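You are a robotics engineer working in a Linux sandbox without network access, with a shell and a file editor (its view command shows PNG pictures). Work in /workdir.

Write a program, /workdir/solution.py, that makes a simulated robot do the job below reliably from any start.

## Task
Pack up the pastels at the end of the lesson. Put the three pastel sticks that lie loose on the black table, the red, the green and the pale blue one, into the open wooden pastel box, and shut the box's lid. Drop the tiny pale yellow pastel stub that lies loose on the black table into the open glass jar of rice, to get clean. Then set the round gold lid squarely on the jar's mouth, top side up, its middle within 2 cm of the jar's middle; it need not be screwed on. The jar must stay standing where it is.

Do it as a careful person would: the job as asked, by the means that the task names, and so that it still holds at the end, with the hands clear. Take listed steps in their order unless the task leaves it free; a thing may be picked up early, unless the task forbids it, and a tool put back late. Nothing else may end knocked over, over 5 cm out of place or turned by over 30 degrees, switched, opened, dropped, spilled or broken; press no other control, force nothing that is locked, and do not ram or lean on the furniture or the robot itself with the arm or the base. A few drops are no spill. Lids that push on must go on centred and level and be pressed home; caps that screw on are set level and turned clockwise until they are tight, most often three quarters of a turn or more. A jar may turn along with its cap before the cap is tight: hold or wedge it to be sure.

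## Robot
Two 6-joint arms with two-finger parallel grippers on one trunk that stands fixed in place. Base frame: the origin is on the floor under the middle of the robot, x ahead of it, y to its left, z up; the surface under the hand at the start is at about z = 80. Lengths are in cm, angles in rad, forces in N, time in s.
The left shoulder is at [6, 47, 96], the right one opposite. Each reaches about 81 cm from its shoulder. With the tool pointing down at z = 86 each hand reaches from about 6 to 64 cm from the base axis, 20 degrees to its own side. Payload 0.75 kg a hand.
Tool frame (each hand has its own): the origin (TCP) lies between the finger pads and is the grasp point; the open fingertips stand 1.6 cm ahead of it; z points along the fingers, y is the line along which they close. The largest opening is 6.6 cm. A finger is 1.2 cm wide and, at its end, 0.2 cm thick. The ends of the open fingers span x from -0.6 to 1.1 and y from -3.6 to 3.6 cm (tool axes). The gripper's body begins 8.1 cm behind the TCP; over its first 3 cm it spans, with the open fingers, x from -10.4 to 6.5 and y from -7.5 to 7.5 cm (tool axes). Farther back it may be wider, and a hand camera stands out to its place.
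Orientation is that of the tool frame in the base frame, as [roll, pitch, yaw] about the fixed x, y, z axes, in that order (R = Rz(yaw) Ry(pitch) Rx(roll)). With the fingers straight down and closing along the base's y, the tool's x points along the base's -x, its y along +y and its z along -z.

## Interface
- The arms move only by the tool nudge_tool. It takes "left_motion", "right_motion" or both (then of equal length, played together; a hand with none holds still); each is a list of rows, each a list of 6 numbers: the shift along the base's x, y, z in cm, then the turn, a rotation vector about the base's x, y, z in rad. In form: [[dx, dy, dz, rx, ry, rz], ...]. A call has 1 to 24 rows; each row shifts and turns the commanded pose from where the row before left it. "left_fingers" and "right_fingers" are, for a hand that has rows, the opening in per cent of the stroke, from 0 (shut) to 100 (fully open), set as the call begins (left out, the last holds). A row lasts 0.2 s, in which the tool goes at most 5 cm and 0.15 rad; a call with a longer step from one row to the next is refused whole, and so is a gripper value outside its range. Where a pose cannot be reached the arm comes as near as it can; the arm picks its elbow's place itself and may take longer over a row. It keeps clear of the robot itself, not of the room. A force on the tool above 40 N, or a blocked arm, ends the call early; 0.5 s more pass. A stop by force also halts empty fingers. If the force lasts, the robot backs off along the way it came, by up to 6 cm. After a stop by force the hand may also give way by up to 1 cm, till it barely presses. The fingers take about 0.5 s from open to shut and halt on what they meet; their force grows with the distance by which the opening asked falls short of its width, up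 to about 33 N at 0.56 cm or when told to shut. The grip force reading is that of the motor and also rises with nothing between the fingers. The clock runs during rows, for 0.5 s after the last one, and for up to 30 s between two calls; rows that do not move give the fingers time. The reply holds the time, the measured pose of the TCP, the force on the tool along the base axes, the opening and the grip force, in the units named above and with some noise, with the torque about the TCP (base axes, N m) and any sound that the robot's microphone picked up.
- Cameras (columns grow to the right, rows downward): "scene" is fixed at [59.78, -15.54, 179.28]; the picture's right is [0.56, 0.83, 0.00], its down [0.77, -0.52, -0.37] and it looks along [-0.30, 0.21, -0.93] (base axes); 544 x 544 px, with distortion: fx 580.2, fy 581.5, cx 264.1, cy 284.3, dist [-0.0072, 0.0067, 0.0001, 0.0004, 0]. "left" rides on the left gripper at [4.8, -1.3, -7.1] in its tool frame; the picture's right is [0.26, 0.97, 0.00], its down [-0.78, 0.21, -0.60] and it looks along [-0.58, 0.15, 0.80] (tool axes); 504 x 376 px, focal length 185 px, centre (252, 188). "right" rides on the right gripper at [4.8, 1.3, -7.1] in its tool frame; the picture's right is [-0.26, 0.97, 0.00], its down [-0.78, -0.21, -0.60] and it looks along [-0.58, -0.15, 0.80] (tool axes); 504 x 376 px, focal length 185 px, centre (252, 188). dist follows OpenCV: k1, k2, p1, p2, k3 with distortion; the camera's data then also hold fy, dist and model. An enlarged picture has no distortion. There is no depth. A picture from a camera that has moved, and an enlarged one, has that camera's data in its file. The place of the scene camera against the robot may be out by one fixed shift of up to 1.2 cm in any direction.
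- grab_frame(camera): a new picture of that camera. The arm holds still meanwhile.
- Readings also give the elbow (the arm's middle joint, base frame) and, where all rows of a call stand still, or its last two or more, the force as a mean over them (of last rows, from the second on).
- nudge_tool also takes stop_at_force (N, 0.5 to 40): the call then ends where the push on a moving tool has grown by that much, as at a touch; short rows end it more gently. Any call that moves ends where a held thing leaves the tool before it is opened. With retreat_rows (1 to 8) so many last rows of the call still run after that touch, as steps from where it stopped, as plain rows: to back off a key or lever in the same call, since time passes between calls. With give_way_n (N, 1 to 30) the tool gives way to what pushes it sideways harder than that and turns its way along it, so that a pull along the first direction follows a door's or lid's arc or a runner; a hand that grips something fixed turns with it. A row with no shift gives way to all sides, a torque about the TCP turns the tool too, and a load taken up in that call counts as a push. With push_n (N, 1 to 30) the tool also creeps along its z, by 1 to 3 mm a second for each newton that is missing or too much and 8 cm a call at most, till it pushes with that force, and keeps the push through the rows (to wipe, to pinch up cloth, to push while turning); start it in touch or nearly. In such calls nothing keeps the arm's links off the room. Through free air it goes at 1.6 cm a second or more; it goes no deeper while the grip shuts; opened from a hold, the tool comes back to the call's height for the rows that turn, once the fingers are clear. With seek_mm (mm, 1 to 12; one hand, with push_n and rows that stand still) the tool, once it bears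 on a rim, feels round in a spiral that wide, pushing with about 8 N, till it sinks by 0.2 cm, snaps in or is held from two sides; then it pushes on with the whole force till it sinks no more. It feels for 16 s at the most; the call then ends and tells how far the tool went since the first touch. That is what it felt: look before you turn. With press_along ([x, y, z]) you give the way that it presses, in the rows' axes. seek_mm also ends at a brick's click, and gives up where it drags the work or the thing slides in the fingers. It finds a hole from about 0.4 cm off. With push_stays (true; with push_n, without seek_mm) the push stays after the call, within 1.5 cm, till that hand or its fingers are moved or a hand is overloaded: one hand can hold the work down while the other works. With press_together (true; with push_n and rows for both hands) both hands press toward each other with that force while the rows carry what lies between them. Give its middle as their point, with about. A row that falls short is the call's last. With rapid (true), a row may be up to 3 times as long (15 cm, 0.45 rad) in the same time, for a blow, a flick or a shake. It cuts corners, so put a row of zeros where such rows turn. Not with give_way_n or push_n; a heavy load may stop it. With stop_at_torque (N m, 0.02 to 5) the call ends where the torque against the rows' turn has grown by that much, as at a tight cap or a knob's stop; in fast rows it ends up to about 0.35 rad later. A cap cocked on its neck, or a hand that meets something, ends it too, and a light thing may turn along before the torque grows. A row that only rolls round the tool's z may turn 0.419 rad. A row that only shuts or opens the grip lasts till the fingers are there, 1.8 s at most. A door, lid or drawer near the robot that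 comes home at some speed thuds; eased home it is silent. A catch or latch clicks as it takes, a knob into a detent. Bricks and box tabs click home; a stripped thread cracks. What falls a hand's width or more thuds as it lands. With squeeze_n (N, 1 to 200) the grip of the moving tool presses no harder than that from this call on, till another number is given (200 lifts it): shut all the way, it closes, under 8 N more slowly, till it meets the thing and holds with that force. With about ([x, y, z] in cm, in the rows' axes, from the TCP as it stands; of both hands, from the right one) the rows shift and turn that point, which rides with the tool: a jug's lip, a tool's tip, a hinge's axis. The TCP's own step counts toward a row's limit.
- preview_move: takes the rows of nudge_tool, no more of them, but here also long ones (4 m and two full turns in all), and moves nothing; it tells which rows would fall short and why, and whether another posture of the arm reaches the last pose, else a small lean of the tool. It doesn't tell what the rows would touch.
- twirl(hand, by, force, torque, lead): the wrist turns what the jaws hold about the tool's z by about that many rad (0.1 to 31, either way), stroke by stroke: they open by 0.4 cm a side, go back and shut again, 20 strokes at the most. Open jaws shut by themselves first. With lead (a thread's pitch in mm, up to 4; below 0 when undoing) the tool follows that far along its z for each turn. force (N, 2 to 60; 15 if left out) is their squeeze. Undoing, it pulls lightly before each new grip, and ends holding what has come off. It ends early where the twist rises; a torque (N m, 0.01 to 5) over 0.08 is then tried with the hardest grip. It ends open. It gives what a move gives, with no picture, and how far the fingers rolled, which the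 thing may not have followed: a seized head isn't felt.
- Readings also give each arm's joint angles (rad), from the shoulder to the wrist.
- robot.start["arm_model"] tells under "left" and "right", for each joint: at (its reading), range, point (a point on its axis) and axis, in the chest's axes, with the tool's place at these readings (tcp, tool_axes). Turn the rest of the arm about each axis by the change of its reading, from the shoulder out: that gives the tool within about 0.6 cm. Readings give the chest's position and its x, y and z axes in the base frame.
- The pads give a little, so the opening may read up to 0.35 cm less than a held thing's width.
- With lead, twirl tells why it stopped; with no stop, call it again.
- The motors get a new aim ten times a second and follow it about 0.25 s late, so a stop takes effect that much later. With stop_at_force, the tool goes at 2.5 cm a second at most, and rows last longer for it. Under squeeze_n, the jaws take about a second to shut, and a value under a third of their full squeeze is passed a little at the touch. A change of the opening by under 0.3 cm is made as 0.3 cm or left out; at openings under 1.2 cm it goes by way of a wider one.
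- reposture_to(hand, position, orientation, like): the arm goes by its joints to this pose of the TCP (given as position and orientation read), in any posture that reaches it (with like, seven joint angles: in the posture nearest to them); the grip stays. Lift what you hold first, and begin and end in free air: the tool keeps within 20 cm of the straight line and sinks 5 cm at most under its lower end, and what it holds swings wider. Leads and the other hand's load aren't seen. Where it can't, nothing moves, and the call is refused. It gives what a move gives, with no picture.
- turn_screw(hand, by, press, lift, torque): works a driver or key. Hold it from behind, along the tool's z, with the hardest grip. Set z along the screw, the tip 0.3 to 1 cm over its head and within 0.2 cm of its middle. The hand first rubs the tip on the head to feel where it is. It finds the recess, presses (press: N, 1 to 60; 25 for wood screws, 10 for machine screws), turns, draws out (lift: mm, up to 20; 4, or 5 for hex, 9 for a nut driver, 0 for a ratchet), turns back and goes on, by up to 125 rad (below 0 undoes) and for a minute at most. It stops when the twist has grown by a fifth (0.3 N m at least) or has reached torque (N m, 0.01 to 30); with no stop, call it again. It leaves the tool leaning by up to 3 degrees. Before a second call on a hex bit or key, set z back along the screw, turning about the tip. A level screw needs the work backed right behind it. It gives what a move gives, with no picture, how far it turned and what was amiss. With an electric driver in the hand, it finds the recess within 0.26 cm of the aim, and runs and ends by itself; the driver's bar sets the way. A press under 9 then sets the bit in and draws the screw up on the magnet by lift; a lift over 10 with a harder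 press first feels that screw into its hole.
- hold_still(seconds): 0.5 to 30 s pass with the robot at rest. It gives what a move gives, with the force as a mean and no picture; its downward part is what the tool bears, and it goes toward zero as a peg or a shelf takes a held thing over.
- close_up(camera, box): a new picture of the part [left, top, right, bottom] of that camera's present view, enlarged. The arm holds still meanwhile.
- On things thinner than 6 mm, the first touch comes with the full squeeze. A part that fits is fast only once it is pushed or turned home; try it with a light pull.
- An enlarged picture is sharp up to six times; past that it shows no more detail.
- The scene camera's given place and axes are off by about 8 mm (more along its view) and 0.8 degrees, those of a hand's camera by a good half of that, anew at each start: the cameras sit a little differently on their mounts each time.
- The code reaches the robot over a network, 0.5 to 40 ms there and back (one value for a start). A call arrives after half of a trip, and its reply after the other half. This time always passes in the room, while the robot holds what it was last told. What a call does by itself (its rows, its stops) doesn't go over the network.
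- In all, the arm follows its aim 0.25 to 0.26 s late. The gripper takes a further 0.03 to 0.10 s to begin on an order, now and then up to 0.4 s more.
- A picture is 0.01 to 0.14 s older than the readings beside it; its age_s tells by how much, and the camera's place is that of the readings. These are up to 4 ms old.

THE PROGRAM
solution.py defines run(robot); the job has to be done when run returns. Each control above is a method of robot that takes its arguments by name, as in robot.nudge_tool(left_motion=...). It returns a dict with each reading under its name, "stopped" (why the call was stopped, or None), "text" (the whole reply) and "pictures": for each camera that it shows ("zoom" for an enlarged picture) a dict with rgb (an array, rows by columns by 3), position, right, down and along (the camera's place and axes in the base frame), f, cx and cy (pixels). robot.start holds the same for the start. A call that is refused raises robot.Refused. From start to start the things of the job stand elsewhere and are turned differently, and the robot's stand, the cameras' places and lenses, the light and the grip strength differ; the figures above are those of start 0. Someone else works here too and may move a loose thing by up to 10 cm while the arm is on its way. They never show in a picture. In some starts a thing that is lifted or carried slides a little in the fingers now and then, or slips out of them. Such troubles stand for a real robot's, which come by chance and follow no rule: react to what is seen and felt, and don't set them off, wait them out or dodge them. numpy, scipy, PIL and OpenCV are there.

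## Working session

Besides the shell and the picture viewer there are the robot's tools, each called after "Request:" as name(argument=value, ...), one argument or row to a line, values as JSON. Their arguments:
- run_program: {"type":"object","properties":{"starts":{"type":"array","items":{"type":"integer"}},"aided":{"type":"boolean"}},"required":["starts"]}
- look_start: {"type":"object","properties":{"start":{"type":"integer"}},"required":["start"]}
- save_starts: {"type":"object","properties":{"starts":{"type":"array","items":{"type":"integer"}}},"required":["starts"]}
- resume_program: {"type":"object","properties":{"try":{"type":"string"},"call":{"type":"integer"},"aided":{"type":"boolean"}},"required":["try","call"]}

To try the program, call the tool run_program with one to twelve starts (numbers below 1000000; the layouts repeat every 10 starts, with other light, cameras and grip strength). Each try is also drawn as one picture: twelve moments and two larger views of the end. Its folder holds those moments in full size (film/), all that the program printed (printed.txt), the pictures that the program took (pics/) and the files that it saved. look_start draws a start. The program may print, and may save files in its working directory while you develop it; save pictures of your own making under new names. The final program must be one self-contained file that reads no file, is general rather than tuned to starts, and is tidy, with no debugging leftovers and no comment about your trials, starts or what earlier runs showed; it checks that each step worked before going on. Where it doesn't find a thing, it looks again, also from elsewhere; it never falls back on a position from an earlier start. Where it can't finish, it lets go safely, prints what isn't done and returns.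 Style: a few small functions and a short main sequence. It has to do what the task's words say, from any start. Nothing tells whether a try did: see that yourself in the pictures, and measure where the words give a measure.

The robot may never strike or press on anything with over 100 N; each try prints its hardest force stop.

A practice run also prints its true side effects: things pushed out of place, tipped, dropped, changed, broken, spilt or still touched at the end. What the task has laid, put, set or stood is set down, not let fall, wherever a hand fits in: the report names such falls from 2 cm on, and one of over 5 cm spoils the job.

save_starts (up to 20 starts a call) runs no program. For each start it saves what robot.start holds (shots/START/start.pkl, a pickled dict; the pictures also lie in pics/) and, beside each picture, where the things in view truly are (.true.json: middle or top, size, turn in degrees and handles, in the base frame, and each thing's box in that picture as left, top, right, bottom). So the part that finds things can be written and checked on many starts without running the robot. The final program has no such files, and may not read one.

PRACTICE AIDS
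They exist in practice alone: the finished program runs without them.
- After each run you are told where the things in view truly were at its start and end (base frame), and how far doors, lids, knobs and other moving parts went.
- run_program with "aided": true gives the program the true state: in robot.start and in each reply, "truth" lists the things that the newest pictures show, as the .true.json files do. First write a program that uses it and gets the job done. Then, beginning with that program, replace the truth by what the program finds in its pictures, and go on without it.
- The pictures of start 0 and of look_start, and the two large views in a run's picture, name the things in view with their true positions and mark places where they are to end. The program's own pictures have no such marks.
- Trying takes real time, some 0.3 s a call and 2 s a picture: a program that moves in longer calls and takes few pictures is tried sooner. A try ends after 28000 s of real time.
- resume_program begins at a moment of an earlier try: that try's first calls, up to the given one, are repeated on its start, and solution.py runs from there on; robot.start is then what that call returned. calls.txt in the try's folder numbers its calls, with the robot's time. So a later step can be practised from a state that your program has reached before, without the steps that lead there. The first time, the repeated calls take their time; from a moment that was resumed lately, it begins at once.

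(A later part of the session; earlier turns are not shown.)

```bash
cd /workdir; cat src/a_head.py src/b_view.py src/c_box.py src/d_map.py
```

```text
"""Pack up the pastels: sticks into their box, box shut, stub into the rice, lid on the jar.

The scene camera maps the table. Each hand learns where it truly is by matching its own
pictures to that map, so all places below are in the map's frame (cm).
"""
import contextlib
import copy
import itertools
from collections import namedtuple

import cv2
import numpy as np
from scipy.optimize import least_squares
from scipy.spatial.transform import Rotation

TABLE = 80.0
UP = np.array([0.0, 0.0, 1.0])
CELL = 0.08

BOX_HALF = np.array([8.5, 13.5])
BOX_HEIGHT, BOX_WALL, BOX_FLOOR = 2.2, 0.7, 0.8
BAR_HALF, BAR_HEIGHT = 0.27, 1.6
RIB_HALF, RIB_HEIGHT = 0.6, 1.25
SLOT_PITCH, SLOT_ROW = 3.657, 4.0
HINGE = np.array([8.7, 0.0, BOX_HEIGHT])
COVER_LENGTH, COVER_THICKNESS = 17.2, 1.6
PASTEL_RADIUS = 0.68
JAR_RADIUS, JAR_HEIGHT, RICE_HEIGHT = 3.6, 12.8, 2.5
BAND_HEIGHT, BAND = 11.35, [(2.7, 0), (3.05, 0)]
NECK = BAND + [(3.55, -1.6), (2.75, 1.48)]
LID_RADIUS, LID_HEIGHT, LID_SEAT, LID_TOP = 3.05, 1.5, 0.85, [(2.96, 0.12)]


class Trouble(Exception):
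    """A step did not work out."""


def turn(axis, degrees):
    return Rotation.from_euler(axis, degrees, degrees=True).as_matrix()


def rotation_between(start, end):
    return Rotation.from_matrix(end @ start.T).as_rotvec()


def lattice(*axes):
    return np.stack(np.meshgrid(*axes, indexing="ij"), -1)


def at_height(point, z):
    return np.array([point[0], point[1], z])


# ---------------------------------------------------------------- pictures

class View:
    """A picture and the place and axes of the camera that took it."""

    def __init__(self, picture, place=None, axes=None):
        self.rgb = np.asarray(picture["rgb"], np.float32)
        self.focal = np.array([picture["f"], picture.get("fy", picture["f"])])
        self.centre = np.array([picture["cx"], picture["cy"]])
        given = np.transpose([picture["right"], picture["down"], picture["along"]])
        self.place = np.array(picture["position"], float) if place is None else place
        self.axes = Rotation.from_matrix(given).as_matrix() if axes is None else axes
        self.clear = np.ones(self.rgb.shape[:2], np.float32)

    def moved(self, place, axes):
        other = copy.copy(self)
        other.place, other.axes = place, axes
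        return other

    def pixels(self, points):
        local = (points - self.place) @ self.axes
        return local[..., :2] / np.maximum(local[..., 2:], 1e-3) * self.focal + self.centre

    def points(self, pixels, z):
        rays = np.insert((pixels - self.centre) / self.focal, 2, 1.0, axis=-1) @ self.axes.T
        return self.place + rays * ((z - self.place[2]) / rays[..., 2])[..., None]

    def ground(self, z, cell=CELL):
        """A level grid over what the middle of the picture shows."""
        middle = self.points(np.array(self.rgb.shape[1::-1]) / 2, z)
        return patch(middle, min(24, 250 * np.linalg.norm(middle - self.place) / self.focal[0] * 1.5), cell)

    def sample(self, points, image=None):
        """The picture's values at a 2-D array of points, and which of them are in clear view."""
        pixels = np.clip(self.pixels(points) - 0.5, -9, 9999).astype(np.float32)
        seen = cv2.remap(self.clear, pixels, None, cv2.INTER_LINEAR) > 0.99
        image = self.rgb if image is None else image
        return cv2.remap(image, pixels, None, cv2.INTER_LINEAR), seen


def patch(centre, half, cell):
    """A level square grid of points around centre."""
    steps = np.arange(-half, half, cell)
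    return np.insert(lattice(steps, steps), 2, 0.0, axis=-1) + centre


def blur(image, sigma):
    return cv2.GaussianBlur(image, (0, 0), sigma)


def edge_support(view, curves, sigma, signed):
    """For each candidate (a set of curves), how well its curves lie on edges, from 0 to 1.

    If signed, only edges count that are brighter to the left of the curve.
    """
    smooth = blur(np.log(view.rgb + 10), sigma) * sigma / 8
    flat = curves.reshape(len(curves), -1, 3)
    (gx, seen), (gy, _) = (view.sample(flat, cv2.Sobel(smooth, -1, *d)) for d in ((1, 0), (0, 1)))
    way = np.gradient(view.pixels(curves), axis=2).reshape(len(curves), -1, 2)
    way /= np.linalg.norm(way, axis=-1, keepdims=True) + 1e-9
    across = gx * way[..., 1:] - gy * way[..., :1]
    across = np.linalg.norm(np.maximum(across, 0) if signed else across, axis=-1)
    along = np.linalg.norm(gx * way[..., :1] + gy * way[..., 1:], axis=-1)
    strength = across / (across + 0.06)
    support = strength * across ** 2 / (across ** 2 + 4 * along ** 2 + 1e-5)
    return (support * seen).sum(1) / np.maximum(seen.sum(1), 0.6 * seen.shape[1])


def fit_edges(views, outline, guess, span, steps, signed=False, coarse=2.5):
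    """Search, coarse to fine, for the parameters that lay outline(parameters) on edges."""
    best, span = np.array(guess, float), np.array(span, float)
    for sigma in np.geomspace(coarse, 1, 4):
        tries = best + span * lattice(*[np.linspace(-1, 1, steps)] * len(best)).reshape(-1, len(best))
        curves = outline(tries)
        support = np.mean([edge_support(view, curves, sigma, signed) for view in views], axis=0)
        best, span, steps = tries[support.argmax()], span * 2.6 / (steps - 1), 7
    return best, support.max()


# ---------------------------------------------------------------- the box

class Box:
    """The pastel box: its x runs from the front wall to the hinge, its origin is on the table."""

    def __init__(self, x, y, yaw):
        self.origin, self.yaw, self.axes = np.array([x, y, TABLE]), yaw, turn("z", yaw)
        self.opening, self.empty = 104.0, []

    def to_world(self, local):
        return self.origin + np.asarray(local) @ self.axes.T

    def to_local(self, points):
        return (points - self.origin) @ self.axes

    def slot_floor(self, slot):
        return self.to_world([slot[0] * SLOT_ROW, slot[1] * SLOT_PITCH, BOX_FLOOR])

    def cover_point(self, opening, reach, side, out):
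        """The point that far from the hinge, to the left, and out from the cover's inner side."""
        return self.to_world(HINGE + np.asarray([-reach, side, out]).T @ turn("y", opening).T)

    def relief(self, points):
        """Height of the surface at these places, and where that height is well known."""
        x, y = np.moveaxis(self.to_local(points)[..., :2], -1, 0)
        inside = (abs(x) < BOX_HALF[0]) & (abs(y) < BOX_HALF[1])
        under_cover = (x > BOX_HALF[0]) & (x < BOX_HALF[0] + 12) & (abs(y) < BOX_HALF[1] + 5)
        if self.opening < 60:
            return TABLE + inside * (BOX_HEIGHT + COVER_THICKNESS), ~inside & ~under_cover
        wall = (abs(x) > BOX_HALF[0] - BOX_WALL) | (abs(y) > BOX_HALF[1] - BOX_WALL)
        column, row = np.round(y / SLOT_PITCH), np.sign(x)
        rib = (abs(y - column * SLOT_PITCH) > SLOT_PITCH / 2 - RIB_HALF) & (abs(y) < 3 * SLOT_PITCH)
        empty = np.zeros_like(inside)
        for slot in self.empty:
            empty |= (row == slot[0]) & (column == slot[1])
        height = np.select([~inside, wall, abs(x) < BAR_HALF, rib, empty],
                           [0, BOX_HEIGHT, BAR_HEIGHT, RIB_HEIGHT, BOX_FLOOR], BOX_FLOOR + PASTEL_RADIUS)
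        return TABLE + height, ~under_cover


def rough_box(view):
    """Find the bright frame and middle bar of the box in a view of the whole table."""
    cell = 0.25
    ground = patch([42.0, 0.0, TABLE + BOX_HEIGHT], 50, cell)
    red = view.sample(ground)[0][..., 0]
    ridges = cv2.morphologyEx(np.log(red + 20), cv2.MORPH_TOPHAT, np.ones((9, 9)))
    ridges = blur(np.clip(ridges, 0, 0.7), 1.0)
    x, y = BOX_HALF - BOX_WALL / 2
    bars = [[(a, -y), (a, y)] for a in (-x, 0, x)] + [[(-x, b), (x, b)] for b in (-y, y)]
    best = (0, None)
    for yaw in np.arange(-45, 45, 1.5):
        score = 1.0
        for ends in np.array(bars) @ turn("z", yaw)[:2, :2].T / cell + 70:
            line = cv2.line(np.zeros((141, 141), np.float32), *np.int32(ends[:, ::-1].round()), 1)
            score = score * cv2.filter2D(ridges, -1, line / line.sum())
        if score.max() > best[0]:
            best = (score.max(), Box(*ground.reshape(-1, 3)[score.argmax(), :2], yaw))
    return best[1]


def box_outline(box, camera):
    """The edges, in the box's axes, that have its bright wood to their left."""
    eye, inner, lines = box.to_local(camera), BOX_HALF - BOX_WALL, []

    def add(axis, at, facing, foot, top, start, end):
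        in_sight = (eye[axis] - at) * facing > 0
        line = np.zeros((7, 3)) + [0, 0, foot if in_sight else top]
        line[:, axis], line[:, 1 - axis] = at, np.linspace(start, end, 7)
        lines.append(line[::int(facing * (-1) ** axis * np.sign(end - start))])

    add(0, -BOX_HALF[0], -1, 0, BOX_HEIGHT, -12, 12)
    for s in (-1, 1):
        add(0, s * inner[0], -s, BOX_FLOOR, BOX_HEIGHT, -12, 12)
        add(0, s * BAR_HALF, s, BOX_FLOOR, BAR_HEIGHT, -12, 12)
        add(1, s * BOX_HALF[1], s, 0, BOX_HEIGHT, -7.5, 7.5)
        add(1, s * inner[1], -s, BOX_FLOOR, BOX_HEIGHT, -7, 7)
        for row, k in itertools.product((-1, 1), range(-3, 3)):
            add(1, (k + 0.5) * SLOT_PITCH + s * RIB_HALF, s, RIB_HEIGHT, RIB_HEIGHT, row * 1.2, row * 6.8)
    return np.array(lines)


def fit_box(view, rough):
    """The box's exact place in an enlarged view, how large it shows, and the fit's quality."""
    edges = box_outline(rough, view.place)

    def outline(tries):
        axes = Rotation.from_euler("z", tries[:, 2], degrees=True).as_matrix()
        turned = np.einsum("nij,cpj->ncpi", axes * tries[:, 3, None, None], edges)
        return turned + np.insert(tries[:, :2], 2, TABLE, axis=1)[:, None, None]

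    (x, y, yaw, scale), support = fit_edges([view], outline, [*rough.origin[:2], rough.yaw, 1],
                                            [0.7, 0.7, 1.6, 0.036], 9, signed=True)
    return Box(x, y, yaw), scale, support


# ---------------------------------------------------------------- the map

def texture(view, ground, usable):
    """Fine pattern of the surface at the ground points, free of lighting, and where it is seen."""
    grey, seen = view.sample(ground, blur(np.log(view.rgb.mean(2) + 12), 0.6))
    weight = np.float32(seen & usable)

    def mean(image, sigma):
        return blur(image * weight, sigma) / (blur(weight, sigma) + 1e-4)

    pattern = mean(grey, 1) - mean(grey, 7)
    return pattern / np.sqrt(mean(pattern ** 2, 7) + 1e-4) * weight, weight


def surface(box, camera, flat):
    """Lift a level grid onto the table and the box; also tell which points the camera can see."""
    ground = flat.copy()
    ground[..., 2], usable = box.relief(flat)
    slope = (camera - ground) / (camera[2] - ground[..., 2:])
    for rise in (0.25, 0.6, 1.2, 2.1):
        usable &= box.relief(ground + rise * slope)[0] < ground[..., 2] + rise
    return ground, usable


def shifted(view, step):
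    """The view with its camera moved by step[:3] and turned by step[3:]."""
    return view.moved(view.place + step[:3], Rotation.from_rotvec(step[3:]).as_matrix() @ view.axes)


class Map:
    """The pattern of the table's grain and of the box, against which a hand camera is placed."""

    def __init__(self, box, views):
        self.box = box
        self.corner = box.origin - [45, 70, 0]
        self.pattern = np.zeros((int(80 / CELL), int(140 / CELL)), np.float32)
        self.count = np.zeros_like(self.pattern)
        for view in views:
            window, flat = self.window(view.points(np.array(view.rgb.shape[:2]) / 2, TABLE), 26)
            pattern, weight = texture(view, *surface(box, view.place, flat))
            self.pattern[window] += pattern
            self.count[window] += weight
        self.pattern /= np.maximum(self.count, 1)

    def window(self, centre, half):
        low, high = (np.clip(np.int32((centre + s * half - self.corner)[:2] / CELL), 0, self.pattern.shape)
                     for s in (-1, 1))
        cells = lattice(np.arange(low[0], high[0]), np.arange(low[1], high[1]))
        return np.s_[low[0]:high[0], low[1]:high[1]], self.corner + np.insert(cells * CELL, 2, 0, axis=-1)

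    def overlay(self, view):
        """Ground points near the camera, their pattern in the view and on the map, and their weight."""
        window, flat = self.window(view.place + 6 * view.axes[:, 2], 15)
        ground, usable = surface(self.box, view.place, flat)
        steep = np.linalg.norm(ground - view.place, axis=-1) < 2.6 * (view.place[2] - TABLE)
        pattern, weight = texture(view, ground, usable & steep)
        return ground, pattern, self.pattern[window], weight * (self.count[window] > 0)

    def match_blocks(self, view, reach, doubt):
        """Move the camera by matching blocks of the pattern, each within reach of its place."""
        ground, pattern, known, weight = self.overlay(view)
        size, reach, points, targets = 44, int(reach / CELL), [], []
        known = np.pad(known, reach)
        for i, j in itertools.product(*(range(0, n - size, size // 2) for n in pattern.shape)):
            block = np.s_[i:i + size, j:j + size]
            if weight[block].mean() > 0.5:
                around = known[i:i + size + 2 * reach, j:j + size + 2 * reach]
                _, score, _, where = cv2.minMaxLoc(cv2.matchTemplate(around, pattern[block], cv2.TM_CCOEFF_NORMED))
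                if score > 0.45:
                    points.append(np.average(ground[block].reshape(-1, 3), 0, weight[block].ravel()))
                    targets.append(points[-1][:2] + (np.array(where[::-1]) - reach) * CELL)
        if len(points) < 6:
            return view
        points, targets = np.array(points), np.array(targets)
        pixels = view.pixels(points)

        def misfit(step):
            off = shifted(view, step).points(pixels, points[:, 2])[:, :2] - targets
            return np.r_[off.ravel(), 0.15 * step / doubt]

        step = np.r_[np.median(targets - points[:, :2], 0), 0, 0, 0, 0]
        for tolerance in (0.5, 0.15):
            step = least_squares(misfit, step, loss="cauchy", f_scale=tolerance).x
        return shifted(view, step)

    def align(self, view, sigma, prior, doubt):
        """One least-squares step that lays the view's pattern on the map; also how well they agree."""
        ground, pattern, known, weight = self.overlay(view)
        pattern, known = blur(pattern * weight, sigma), blur(known * weight, sigma)
        agreement = 2 * blur(pattern * known, 12) / (blur(pattern ** 2 + known ** 2, 12) + 1e-4)
        use = cv2.erode(weight, np.ones((3, 3))) > 0
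        slope = np.stack(np.gradient((pattern + known) / 2, CELL), -1)[use]
        rays = ground[use] - view.place
        slope = np.c_[slope, -(slope * rays[:, :2]).sum(1) / rays[:, 2]]
        jacobian = np.c_[slope, np.cross(rays, slope)]
        weighted = jacobian.T * np.clip(agreement[use], 0, 1) ** 3 / 100
        back = np.r_[prior.place - view.place, rotation_between(view.axes, prior.axes)]
        step = np.linalg.solve(weighted @ jacobian + np.diag(doubt ** -2),
                               weighted @ (pattern - known)[use] + back / doubt ** 2)
        return shifted(view, step), (agreement[use] > 0.6).sum() * CELL ** 2

    def shows_box(self, view):
        """Whether a placed view shows the box's pattern where the map has it."""
        ground, pattern, known, weight = self.overlay(view)
        pattern, known = (blur(image * weight, 1)[ground[..., 2] > TABLE] for image in (pattern, known))
        log('   box agreement', 2 * (pattern * known).sum() / ((pattern ** 2 + known ** 2).sum() + 1e-6))
        return 2 * (pattern * known).sum() >= 0.3 * (pattern ** 2 + known ** 2).sum()

    def place(self, view, first):
        """The view moved to where its camera truly is, or None."""
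        prior, best = view, (50, None)
        for wide in (True,) if first else (False, True):
            view, doubt = prior, np.repeat([3.0, 0.08] if first else [0.5, 0.01], 3)
            for reach in (4.8, 1.2) if wide else (1.6,):
                view = self.match_blocks(view, reach, doubt)
            for sigma in (2.5, 1.5, 1.0, 1.0, 1.0):
                view, area = self.align(view, sigma, prior, doubt)
            view.dbg = area
            best = max(best, (area, view), key=lambda option: option[0])
            if area > 80:
                break
        return best[1]
```

```bash
cd /workdir; cat src/e_arm.py src/f_scene.py src/g_find.py
```

```text
# ---------------------------------------------------------------- the arms

SIDES = {"left": 1, "right": -1}
TIP = np.array([0.35, 0.0, 1.57])
FULL_OPENING = 6.6
JOINTS = [0, 1, 3, 4, 5, 6]
FRICTION = np.array([2.0, 5.2, 3.3, 2.0, 2.0, 2.0]) / 1000
FRICTION_BY_LEVER = np.array([0, 0.28, 0.2, 0, 0, 0]) / 1000
SAG_BY_LEVER = np.array([0, 0.49, 0, 0, 0, 0]) / 1000
FOLD = np.array([0, -0.25, 0.5, 0, -0.25, 0])
ERROR_SPREAD = np.array([2.0, 2.0, 0.5, 0.015, 0.01, 0.02, 0.02, 0.03, 0.03, 0.03])

Pose = namedtuple("Pose", "tip axes")


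def facing(yaw, pitch=0.0):
    """Tool axes with the hand camera behind the fingers, which lean forward by pitch."""
    return turn("z", yaw) @ turn("y", -pitch) @ np.diag([-1.0, 1.0, -1.0])


def raised(pose, height):
    return Pose(pose.tip + height * UP, pose.axes)


def finger_edges(opening):
    """The straight edges of both fingers, from the point between their tips, in tool axes."""
    back, across = np.linspace(0.15, 3.8, 10), np.linspace(-0.4, 0.4, 10)
    inner = opening / 2 + 0.03 + 0.095 * back
    one = np.array([np.c_[0.5 + 0.2 * back, inner, -back],
                    np.c_[-0.5 - 0.345 * back, inner, -back],
                    np.c_[0.5 + 0.2 * back, inner + 0.145 + 0.34 * back, -back],
                    np.c_[across, 0 * across + opening / 2 + 0.03, 0 * across]])
    return np.concatenate([one, one * [1, -1, 1]])


def solid(*spans, step=2.2):
    """Points that fill a block, given by its span along each axis."""
    return lattice(*[np.linspace(a, b, int((b - a) / step) + 2) for a, b in spans]).reshape(-1, 3)


def finger_points(opening):
    """Points on the outside of both fingers, from the point between their tips, in tool axes."""
    across, side, back = solid((0, 1), (-1, 1), (0, 5), step=0.5).T
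    return np.c_[0.5 + 0.2 * back - across * (1 + 0.545 * back), side * (opening / 2 + 0.17 + 0.435 * back), -back]


def hand_points(opening):
    """Points on the hand above its fingertips, from the point between the tips, in tool axes."""
    side = opening / 2 + 2.3
    blocks = [((-3.3, 2.4), (-side, side), (-8.7, -5.0)), ((-2.6, 2.0), (-7.5, 7.5), (-11.4, -8.7)),
              ((-4.2, 3.0), (-3.5, 3.5), (-25.0, -9.7)), ((-11.6, -4.2), (-2.6, 2.6), (-15.0, -10.8)),
              ((2.0, 6.2), (-2.5, 2.5), (-10.7, -8.6))]
    return np.concatenate([solid(*spans) for spans in blocks])


class Arm:
    """One arm, moved by the true pose of the point between its fingertips."""

    def __init__(self, robot, side):
        self.robot, self.side, self.reply = robot, side, robot.start
        self.model = robot.start["arm_model"][side]
        self.chest = np.array(robot.start["chest position"])
        self.limits = np.array(self.model["range"])[JOINTS]
        self.drag = np.zeros(6)
        self.error_turn, self.error_shift = np.eye(3), np.zeros(3)
        camera, read = View(robot.start["pictures"][side]), self.pose()
        self.mount = camera.moved((camera.place - read.tip) @ read.axes, read.axes.T @ camera.axes)
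        self.looks, self.load, self.finger_views, self.rest = [], [], [], read

    def reading(self, name):
        return self.reply[f"{self.side}_{name}"]

    def opening(self):
        return self.reading("grip_width")

    def pose(self):
        axes = Rotation.from_euler("xyz", self.reading("orientation")).as_matrix()
        return self.true_pose(self.reading("position") + axes @ TIP, axes)

    def true_pose(self, tip, axes):
        return Pose(tip + self.error_shift, self.error_turn @ axes)

    def forward(self, joints):
        """Tool point and axes as the readings would give them, and their rates by the joints."""
        axes, origin, lines = np.eye(3), self.chest, []
        for angle, i in zip(joints, JOINTS):
            axis, point = np.array(self.model["axis"][i]), np.array(self.model["point"][i])
            lines.append((axes @ axis, origin + axes @ point))
            bend = cv2.Rodrigues(axis * (angle - self.model["at"][i]))[0]
            origin, axes = origin + axes @ (point - bend @ point), axes @ bend
        point, (ways, pivots) = origin + axes @ self.model["tcp"], np.swapaxes(lines, 0, 1)
        return point, axes @ np.transpose(self.model["tool_axes"]), np.c_[np.cross(ways, point - pivots), ways].T

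    def pose_at(self, joints):
        point, axes, _ = self.forward(joints)
        return self.true_pose(point + axes @ TIP, axes)

    def solve(self, pose, joints=None):
        """Joint angles for a pose, near the given ones or else with the elbow up; None if out of reach."""
        axes = self.error_turn.T @ pose.axes
        point, fresh = pose.tip - self.error_shift - axes @ TIP, joints is None
        if fresh:
            waist = np.arctan2(*(point - self.chest - self.model["point"][0])[1::-1]) * self.model["axis"][0][2]
            heading = np.arctan2(-axes[1, 0], -axes[0, 0]) * self.model["axis"][0][2]
            joints = np.array([waist, 0.3, 1.5, 0, 1.2, waist - heading])
        for _ in range(30):
            at, at_axes, rates = self.forward(joints)
            miss = np.r_[point - at, cv2.Rodrigues(axes @ at_axes.T)[0].ravel()]
            if abs(miss).max() < 1e-4:
                if fresh:
                    joints[5] = (joints[5] + np.pi) % (2 * np.pi) - np.pi
                return joints if self.margins(joints).min() > 0.03 and min(joints[[2, 4]]) > 0.08 else None
            step = np.linalg.lstsq(rates, miss, rcond=None)[0]
            joints = joints + step * min(1, 0.4 / abs(step).max())
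        return None

    def margins(self, joints):
        return np.minimum(joints - self.limits[:, 0], self.limits[:, 1] - joints)

    def strain(self, pose):
        """How awkward a pose is: zero with all joints far from their limits and from straight."""
        joints = self.solve(pose)
        if joints is None:
            return np.inf
        short = np.r_[(1.1 - joints[2]) / 0.18, (0.6 - joints[4]) / 0.14, (0.35 - self.margins(joints)) / 0.08]
        return (np.maximum(short, 0) ** 2).sum() + 0.1 * joints[5] ** 2

    def joints(self):
        read = np.array(self.reading("joint angles"))[JOINTS]
        exact = self.solve(self.pose(), read)
        return read if exact is None else exact

    def send(self, rows, **options):
        self.reply = self.robot.nudge_tool(**{f"{self.side}_motion": rows}, **options)
        if 'ound' in self.reply['text'] or self.reply['stopped']: log('   TEXT', self.reply['time'], self.reply['stopped'], self.pose().tip, [l for l in self.reply['text'].splitlines() if 'ound' in l])
        note(self, rows, options)
        return self.reply["stopped"]

    def slack(self, joints):
        """How far each joint sags from its aim under the arm's weight, and how far friction holds it back."""
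        _, axes, rates = self.forward(joints)
        lever = rates[2] + np.cross(rates[3:].T, -12 * axes[:, 2])[:, 2]
        return SAG_BY_LEVER * lever, FRICTION + FRICTION_BY_LEVER * abs(lever)

    def follow(self, path):
        """Go through these joint angles, leading each joint by its sag and its friction."""
        last, aims = self.joints(), []
        for joints in [last] + path:
            sag, friction = self.slack(joints)
            self.drag = np.where(abs(joints - last) > 0.0012, np.sign(joints - last), self.drag)
            aims.append(joints + sag + self.drag * friction)
            last = joints
        poses, rows = [self.forward(aim)[:2] for aim in aims], []
        for (p, a), (q, b) in zip(poses, poses[1:]):
            row = np.r_[q - p, rotation_between(a, b)]
            parts = int(max(np.linalg.norm(row[:3]) / 4.9, np.linalg.norm(row[3:]) / 0.145)) + 1
            rows += [(row / parts).tolist()] * parts
        for first in range(0, len(rows), 24):
            stopped = self.send(rows[first:first + 24]) or (self.load and self.opening() < 1 and "it holds nothing")
            if stopped:
                self.drag = np.zeros(6)
                raise Trouble(f"the {self.side} arm was stopped: {stopped}")
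        self.drag = np.clip((aims[-1] - sag - self.joints()) / friction, -1, 1)

    def line(self, start, joints, goal, step):
        """Joint angles along the straight line between two poses; None if out of reach."""
        spin, path = rotation_between(start.axes, goal.axes), []
        count = int(max(np.linalg.norm(goal.tip - start.tip) / step, np.linalg.norm(spin) / 0.1)) + 1
        for f in np.arange(1, count + 1) / count:
            axes = Rotation.from_rotvec(f * spin).as_matrix() @ start.axes
            joints = self.solve(Pose(start.tip + f * (goal.tip - start.tip), axes), joints)
            if joints is None:
                return None
            path.append(joints)
        return path

    def move(self, goal, step=1.5, within=None, tries=6):
        """Go straight to a pose; with within, correct until the tips are that near. Returns the miss."""
        for _ in range(tries):
            path = self.line(self.pose(), self.joints(), goal, step)
            if path is None:
                raise Trouble(f"the {self.side} arm cannot reach {goal.tip.round(1)}")
            self.follow(path)
            miss = self.pose().tip - goal.tip
            log('   move', goal.tip, 'err', miss, np.degrees(rotation_between(goal.axes, self.pose().axes)), self.reading('wrist_force'))
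            if within is None or np.linalg.norm(miss * [1, 1, 0.5]) < within:
                break
        return miss

    def lower(self, goal):
        """Go down to a pose in short steps, but only till something bears the hand; the height that is left."""
        pressed = 0
        for _ in range(12):
            left = self.pose().tip[2] - goal.tip[2]
            if left < 0.1 or pressed > 0.55:
                break
            stride = min(left, 0.5)
            short = self.move(raised(goal, left - stride))[2]
            pressed = pressed + short if short > 0.4 * stride else 0
        log('   lower left', left, 'pressed', pressed)
        return left

    def route(self, goal, height, fold):
        """Joint angles that go up to a height, across with the elbow folded by so much, and down to the goal."""
        start, joints, end = self.pose(), self.joints(), self.solve(goal)
        if end is None:
            return None
        up = self.line(start, joints, raised(start, max(0, height - start.tip[2])), 2.5)
        down = self.line(goal, end, raised(goal, max(0, height - goal.tip[2])), 2.5)
        if up is None or down is None:
            return None
        count = int(np.max(abs(down[-1] - up[-1]) / [0.05, 0.06, 0.07, 0.12, 0.12, 0.14]) + 10 * fold) + 1
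        across = [up[-1] + f * (down[-1] - up[-1]) + fold * FOLD * np.sin(np.pi * f) for f in np.arange(1, count) / count]
        return up + across + down[::-1] + [end] if all(self.margins(q).min() > 0.03 for q in across) else None

    def travel(self, goal, obstacles):
        """Go to a pose in free air by the lowest route that keeps clear of the obstacles."""
        body = np.concatenate([hand_points(self.opening()), finger_points(self.opening())] + self.load)
        best = (0.3, None)
        for height, fold in itertools.product(TABLE + np.arange(4.5, 30, 1.5), (0, 1)):
            path = self.route(goal, height, fold)
            if path is not None:
                gaps = [clearance(self.pose_at(joints), body, obstacles) for joints in path]
                gap = min(gaps) - min(0, gaps[0] - 2, gaps[-1] - 2)
                best = max(best, (gap, path), key=lambda option: option[0])
                if gap > 1.8:
                    break
        if best[1] is None:
            raise Trouble(f"the {self.side} arm has no clear way to {goal.tip.round(1)}")
        log('  travel', self.side, 't', self.reply['time'], goal.tip, 'height', height, 'fold', fold, 'gap', best[0], 'rows', len(best[1]))
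        self.follow(best[1])
        log('   arrived', self.pose().tip - goal.tip)
        self.expect()
        self.move(goal)

    def grip(self, opening, force=12):
        options = {f"{self.side}_fingers": min(100, 100 * opening / FULL_OPENING), "squeeze_n": force}
        self.send([[0] * 6] * (6 if opening == 0 else 2), **options)
        log('   grip', self.side, opening, '->', self.opening(), self.reading('finger_force'))

    def view(self, box=None):
        """A picture, enlarged to box if given, with the fingers and their load masked out."""
        view, pose = View(take_picture(self.robot, self.side, box), self.mount.place, self.mount.axes), self.pose()
        half = self.opening() / 2
        parts = [np.array([(x, s * (half + y), z) for z, xs, ys in ((0.1, (-0.7, 0.7), (-0.15, 0.35)),
                                                                   (-6, (-3.3, 2.2), (0.3, 3.0)))
                           for x in xs for y in ys]) for s in (-1, 1)]
        for part in parts + self.load:
            cv2.fillConvexPoly(view.clear, cv2.convexHull(np.int32(view.pixels(part))), 0)
        return view.moved(pose.tip + pose.axes @ view.place, pose.axes @ view.axes)

    def close_up(self, centre, half):
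        """An enlarged view of what lies within half of centre."""
        pose = self.pose()
        return self.view(zoom_box(self.mount, (centre - pose.tip) @ pose.axes, half))

    def finger_view(self):
        return View(take_picture(self.robot, self.side, [132, 100, 372, 279]), self.mount.place, self.mount.axes)

    def calibrate(self):
        """Find how the camera sits on the hand from views of the fully open fingers."""
        edges, views = finger_edges(self.opening()), self.finger_views + [self.finger_view()]
        offset, support = fit_edges(views, lambda tries: edges + tries[:, None, None], [0, 0, 0], [1.7] * 3, 31)
        log('calibrate', self.side, offset, support)
        if support < 0.2:
            raise Trouble(f"the {self.side} camera does not show its fingers")
        self.mount.place, self.finger_views = self.mount.place - offset, []

    def error_rates(self):
        """How the hand's error here follows from the map's shift and turn and the joints' offsets."""
        point, axes, rates = self.forward(self.joints())
        rates[:3] += np.cross(rates[3:].T, axes @ TIP).T
        return np.c_[np.eye(6, 3), np.r_[np.cross(UP, point), UP], rates]

    def expect(self):
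        """Set the hand's error to what the earlier looks suggest for this posture."""
        rows, errors = [np.diag(1 / ERROR_SPREAD)], [0 * ERROR_SPREAD]
        for joints, rates, error, height in self.looks:
            noise = np.repeat([0.08, 0.004], 3) * (1 + np.linalg.norm(joints - self.joints())) * (height / 12) ** 1.5
            rows.append(rates / noise[:, None])
            errors.append(error / noise)
        error = self.error_rates() @ np.linalg.lstsq(np.vstack(rows), np.concatenate(errors), rcond=None)[0]
        self.error_shift, self.error_turn = error[:3], Rotation.from_rotvec(error[3:]).as_matrix()

    def look(self, chart):
        """Take a picture and learn from it where the hand truly is; returns the placed view."""
        self.expect()
        prior = self.view()
        dump('look', prior, side=self.side, box=chart.box.__dict__)
        self.dbg = (self.error_shift, self.error_turn)
        view = chart.place(prior, not self.looks)
        if view is None:
            raise Trouble(f"the {self.side} camera's picture does not match the table")
        pose, axes = self.pose(), view.axes @ self.mount.axes.T
        self.error_turn = axes @ pose.axes.T @ self.error_turn
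        self.error_shift = self.error_shift + view.place - axes @ self.mount.place - pose.tip
        error = np.r_[self.error_shift, rotation_between(np.eye(3), self.error_turn)]
        self.looks.append((self.joints(), self.error_rates(), error, view.place[2] - TABLE))
        log('  look', self.side, self.pose().tip, 'shift', self.error_shift, 'turn', np.degrees(error[3:]), 'new', self.error_shift - self.dbg[0], np.degrees(rotation_between(self.dbg[1], self.error_turn)), 'area', round(view.dbg))
        return view


def take_picture(robot, camera, box=None):
    reply = robot.grab_frame(camera=camera) if box is None else robot.close_up(camera=camera, box=box)
    _truth[0] = (reply.get('truth'), reply.get('time'))  # dbg
    return reply["pictures"][camera if box is None else "zoom"]


def zoom_box(view, centre, half):
    """The part of a view that shows what lies within half of centre."""
    size = np.array(view.rgb.shape[1::-1])
    half = size / size.min() * min(size.min() / 2, half * view.focal[0] / ((centre - view.place) @ view.axes[:, 2]))
    middle = np.clip(view.pixels(centre), half, size - half)
    return np.int32(np.r_[middle - half, middle + half].round()).tolist()


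def clearance(pose, points, obstacles):
    """The least distance from these points of the hand to any obstacle."""
    world = pose.tip + points @ pose.axes.T
    return min(distance(world).min() for distance in obstacles)


def beyond(excess):
    """Signed distance to a solid, from how far a point lies outside it along each of its axes."""
    return np.linalg.norm(np.maximum(excess, 0), axis=-1) + np.minimum(excess.max(-1), 0)


def block(centre, axes, half):
    return lambda points: beyond(abs((points - centre) @ axes) - half)


def post(centre, radius, height):
    return lambda points: beyond(np.c_[np.linalg.norm(points[:, :2] - centre[:2], axis=1) - radius,
                                       points[:, 2] - TABLE - height])



# ---------------------------------------------------------------- the scene

class Scene:
    """The fixed camera, its height put right by the box's known size, and the map that it gives."""

    def __init__(self, robot):
        self.robot, self.whole = robot, View(take_picture(robot, "scene"))
        rough = rough_box(self.whole)
        _, scale, _ = fit_box(self.zoom(rough.origin, 17), rough)
        place = at_height(self.whole.place, TABLE + (self.whole.place[2] - TABLE) / scale)
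        self.whole, self.box_views = self.whole.moved(place, self.whole.axes), []

    def zoom(self, centre, half):
        """An enlarged view of what lies within half of centre."""
        return View(take_picture(self.robot, "scene", zoom_box(self.whole, centre, half)), self.whole.place)

    def find_open_box(self):
        """Measure the box and see which of its slots are empty; None if it does not show open."""
        rough = rough_box(View(take_picture(self.robot, "scene"), self.whole.place))
        view = self.zoom(rough.origin, 17)
        box, scale, support = fit_box(view, rough)
        log('box', box.origin, box.yaw, 'cam', view.place, scale, support)
        if support < 0.5:
            return None
        box.empty = [slot for slot in SLOTS if slot_looks(view, box, slot)[0]]
        self.box_views.append((view, box))
        dump('box', view, box=box.__dict__)
        return box

    def survey(self, box):
        """Enlarged views of the table around the box."""
        views = [self.zoom(box.to_world([x, y, 0]), 17) for x in (-12, 9) for y in (-36, -12, 12, 36)]
        for v in views: dump('tile', v, box=box.__dict__)
        return views

# ---------------------------------------------------------------- finding things

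Find = namedtuple("Find", "doubt centre yaw")
Pastel = namedtuple("Pastel", "length tint")

PASTELS = {"red stick": Pastel(5.35, (0.95, -0.28)), "green stick": Pastel(5.3, (-0.4, -0.67)),
           "blue stick": Pastel(3.8, (-0.15, 0.03)), "stub": Pastel(2.05, (0.04, -0.16))}
STICKS = ("red stick", "green stick", "blue stick")
SLOTS = list(itertools.product((-1, 1), range(-3, 4)))


def disc(radius, cell=CELL):
    return cv2.getStructuringElement(cv2.MORPH_ELLIPSE, (2 * int(radius / cell) + 1,) * 2)


def tint_of(colours):
    """How much redder and bluer than green these colours are on the whole."""
    level = np.log(colours.reshape(-1, 3).mean(0) + 10)
    return level[[0, 2]] - level[1]


def open_table(box, ground):
    x, y, _ = np.moveaxis(box.to_local(ground), -1, 0)
    return (x > -19) & ((abs(x) > BOX_HALF[0]) | (abs(y) > BOX_HALF[1]))


def surest(finds, limit):
    return min((find for find in finds if find.doubt < limit), key=lambda find: find.doubt, default=None)


def pastel_finds(view, box, pastel):
    """Small bright things on the dark table, rated by how unlike this pastel they look."""
    ground = view.ground(TABLE + PASTEL_RADIUS)
    rgb, seen = view.sample(ground)
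    level = blur(np.log(rgb.max(2) + 10), 1)
    contrast = cv2.morphologyEx(level, cv2.MORPH_TOPHAT, disc(1.3))
    hidden, table = cv2.dilate(np.uint8(~seen), disc(0.15)) > 0, open_table(box, ground)
    for rank, threshold in enumerate((0.4, 0.6, 0.85)):
        mask = cv2.morphologyEx(np.uint8(table & (contrast > threshold)), cv2.MORPH_OPEN, disc(0.35))
        count, labels, stats, _ = cv2.connectedComponentsWithStats(mask)
        for i in range(1, count):
            spot = labels == i
            if 1.5 < stats[i, cv2.CC_STAT_AREA] * CELL ** 2 < 13 and not hidden[spot].any():
                around = cv2.dilate(np.uint8(spot), disc(0.9)) > cv2.dilate(np.uint8(spot), disc(0.3))
                lift = np.median(level[spot]) - level[around & table & seen]
                centre, spread = ground[spot].mean(0), np.cov(ground[spot][:, :2].T)
                slant = (centre - view.place)[:2] / (view.place - centre)[2]
                ways = np.linalg.eigh(spread - 0.13 * np.outer(slant, slant))[1]
                variances, slant = np.diag(ways.T @ spread @ ways), abs(slant @ ways)
                size = [1.45 * np.hypot(1, slant[0]), pastel.length + 1.1 * (np.hypot(1, 1.3 * slant[1]) - 1)]
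                misfit = np.r_[(np.sqrt(12 * variances) - size) / ([0.2, 0.25] + 0.15 * slant),
                               (tint_of(rgb[spot]) - pastel.tint) / (0.1 + 0.12 * np.abs(pastel.tint).max()),
                               min(0, np.median(lift) - 0.7) / 0.15, np.mean(lift < 0.3) / 0.06, rank * 0.7]
                view.misfits = getattr(view, 'misfits', []) + [(misfit, slant, np.sqrt(12 * variances) - size, tint_of(rgb[spot]))]  # dbg
                yield Find((misfit ** 2).sum(), centre, np.degrees(np.arctan2(*ways[::-1, 1])))


def circles(profile):
    """Level circles about the origin, counter-clockwise, one for each (radius, height)."""
    angles = np.linspace(0, 2 * np.pi, 48)
    return np.array([np.c_[radius * np.cos(angles), radius * np.sin(angles), 0 * angles + z] for radius, z in profile])


def fit_level(view, profile, near, span, signed=False):
    """Slide level circles onto edges within span of a point."""
    rims = circles(profile) + near[2] * UP
    best, support = fit_edges([view], lambda tries: rims + np.insert(tries, 2, 0, axis=1)[:, None, None],
                              near[:2], [span] * 2, 31, signed, 1.3)
    return Find(1 - support, at_height(best, near[2]), 0.0)


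def fit_circles(view, profile, start, ways, steps, coarse=3.0):
    """The middle and tilt of circles, searched from start along these ways; and the fit's quality."""
    rims = circles(profile)

    def outline(tries):
        places = start + tries @ ways
        return rims @ Rotation.from_rotvec(-places[:, 3:]).as_matrix()[:, None] + places[:, None, None, :3]

    best, support = fit_edges([view], outline, np.zeros(len(ways)), np.ones(len(ways)), steps, coarse=coarse)
    return start + best @ ways, support


def fit_neck(view, near, span):
    """The middle of the band round the jar's neck, whose size in the view gives its height; or None."""
    centre = fit_level(view, NECK, at_height(near, TABLE + BAND_HEIGHT), span).centre
    ways = np.array([[0.4, 0, 0], [0, 0.4, 0], 0.7 * (centre - view.place) / (centre - view.place)[2]])
    fit, support = fit_circles(view, NECK, np.r_[centre, 0, 0, 0], np.c_[ways, 0 * ways], 21, 1.3)
    log('  seen jar', fit[:3] - near, support)
    return Find(1 - support, fit[:3], 0.0) if support > 0.33 else None


def fit_lid(view, near):
    """The middle of the lid's smooth top near that point, or None; and its tilt in degrees."""
    fit, _ = fit_circles(view, LID_TOP, np.r_[near, 0, 0, 0], np.diag([1.6, 1.6, 0.7, 0, 0, 0])[:3], 27)
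    fit, support = fit_circles(view, LID_TOP, fit, np.diag([0.4, 0.4, 0.3, 0.22, 0.22, 0])[:5], 7)
    level = blur(np.log(view.rgb.mean(2) + 10), 1)
    grain = view.sample(fit[:3] + circles([(r, 0) for r in np.arange(0.3, 2.5, 0.05)]), abs(level - blur(level, 4)))[0]
    log('LID', fit[:3] - near, np.degrees(fit[3:]), support, np.percentile(grain, 95))
    seen = support > 0.45 and np.percentile(grain, 95) < 0.12
    return Find(1 - support, fit[:3], 0.0) if seen else None, np.degrees(np.linalg.norm(fit[3:]))


def round_spots(view, box, z, grainy):
    """The middles of bright discs of a lid's size that are grainy, or else smooth."""
    cell = 0.12
    ground = view.ground(z, cell)
    rgb, seen = view.sample(ground)
    level, usable = np.log(rgb[..., :2].mean(2) + 10), seen & open_table(box, ground)
    grain = cv2.medianBlur(blur(abs(level - blur(level, 1.5)), 1), 5)
    marked = usable & (blur(level, 2) > np.percentile(level[seen], 25) + 0.5) & ((grain > 0.025) == grainy)
    inner, outer = np.float32(disc(2.5, cell)), np.float32(disc(5.0, cell))
    cv2.circle(outer, (len(outer) // 2,) * 2, int(3.5 / cell), 0, -1)
    score = np.subtract(*(cv2.filter2D(np.float32(marked), -1, kernel / kernel.sum()) for kernel in (inner, outer)))
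    score = blur(score, 3)
    peaks = (score > 0.5) & (score == cv2.dilate(score, disc(3, cell)))
    view.dbg = score[peaks]
    return ground[peaks]


def find_thing(name, views, box):
    """Where the thing stands on the table, or None."""
    if name == "lid":
        return surest((fit_level(view, [(LID_RADIUS - 0.03, 0)], spot, 0.9, signed=True)
                       for view in views for spot in round_spots(view, box, TABLE + LID_HEIGHT, False)), 0.35)
    if name == "jar":
        return surest((fit_level(view, BAND, at_height(spot, TABLE + BAND_HEIGHT), 0.9)
                       for view in views for spot in round_spots(view, box, TABLE + RICE_HEIGHT, True)), 0.56)
    return surest((find for view in views for find in pastel_finds(view, box, PASTELS[name])), 11)


def stub_in_rice(view, jar):
    """Whether a smooth bright thing lies on the grains in the jar."""
    ground = patch(jar + (RICE_HEIGHT + PASTEL_RADIUS - BAND_HEIGHT) * UP, 4, 0.05)
    rgb, seen = view.sample(ground)
    level = np.log(rgb.mean(2) + 10)
    grain = blur(abs(level - blur(level, 2.5)), 4)
    rice = seen & (np.linalg.norm((ground - jar)[..., :2], axis=-1) < 2.9)
    bright = rice & (blur(level, 4) > np.median(level[rice]) - 0.1)
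    view.dbg = grain[bright].min() / np.median(grain[rice])
    return grain[bright].min() < 0.3 * np.median(grain[rice])


def stick_in_box(before, now, pastel):
    """Where a stick of this kind has come to lie in the box between two (view, box) pairs, or None."""
    local = lattice(np.arange(-9, 9, CELL), np.arange(-14, 14, CELL), [2.0])[:, :, 0]
    old, new = (view.sample(box.to_world(local))[0] for view, box in (before, now))
    change = np.linalg.norm(blur(np.log((new + 10) / (old + 10)), 2), axis=-1)
    count, labels = cv2.connectedComponents(cv2.morphologyEx(np.uint8(change > 0.3), cv2.MORPH_OPEN, disc(0.35)))
    finds = []
    for spot in (labels == i for i in range(1, count)):
        points = now[1].to_world(local[spot])
        way = np.linalg.eigh(np.cov(points[:, :2].T))[1][:, 1]
        misfit = np.r_[(tint_of(new[spot]) - pastel.tint) / 0.15, (np.ptp(points[:, :2] @ way) - pastel.length) / 0.8]
        finds.append(Find((misfit ** 2).sum(), points.mean(0), np.degrees(np.arctan2(way[1], way[0]))))
    log('in box', [(round(f.doubt, 1), now[1].to_local(f.centre), round(f.yaw)) for f in finds])
    return surest(finds, 11)


def slot_looks(view, box, slot):
    """Whether a slot shows its dusty floor rather than a smooth stick, and its tint."""
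    strip = lattice(np.arange(-1.0, 1.0, 0.06), np.arange(-0.3, 0.3, 0.06), [PASTEL_RADIUS])[:, :, 0]
    rgb = view.sample(box.slot_floor(slot) + strip @ box.axes.T)[0]
    level = np.log(rgb.mean(2) + 10)
    grain = np.median(abs(level - cv2.blur(level, (1, 9))).mean(1))
    view.dbg = grain
    return grain > 0.025, tint_of(rgb)
```

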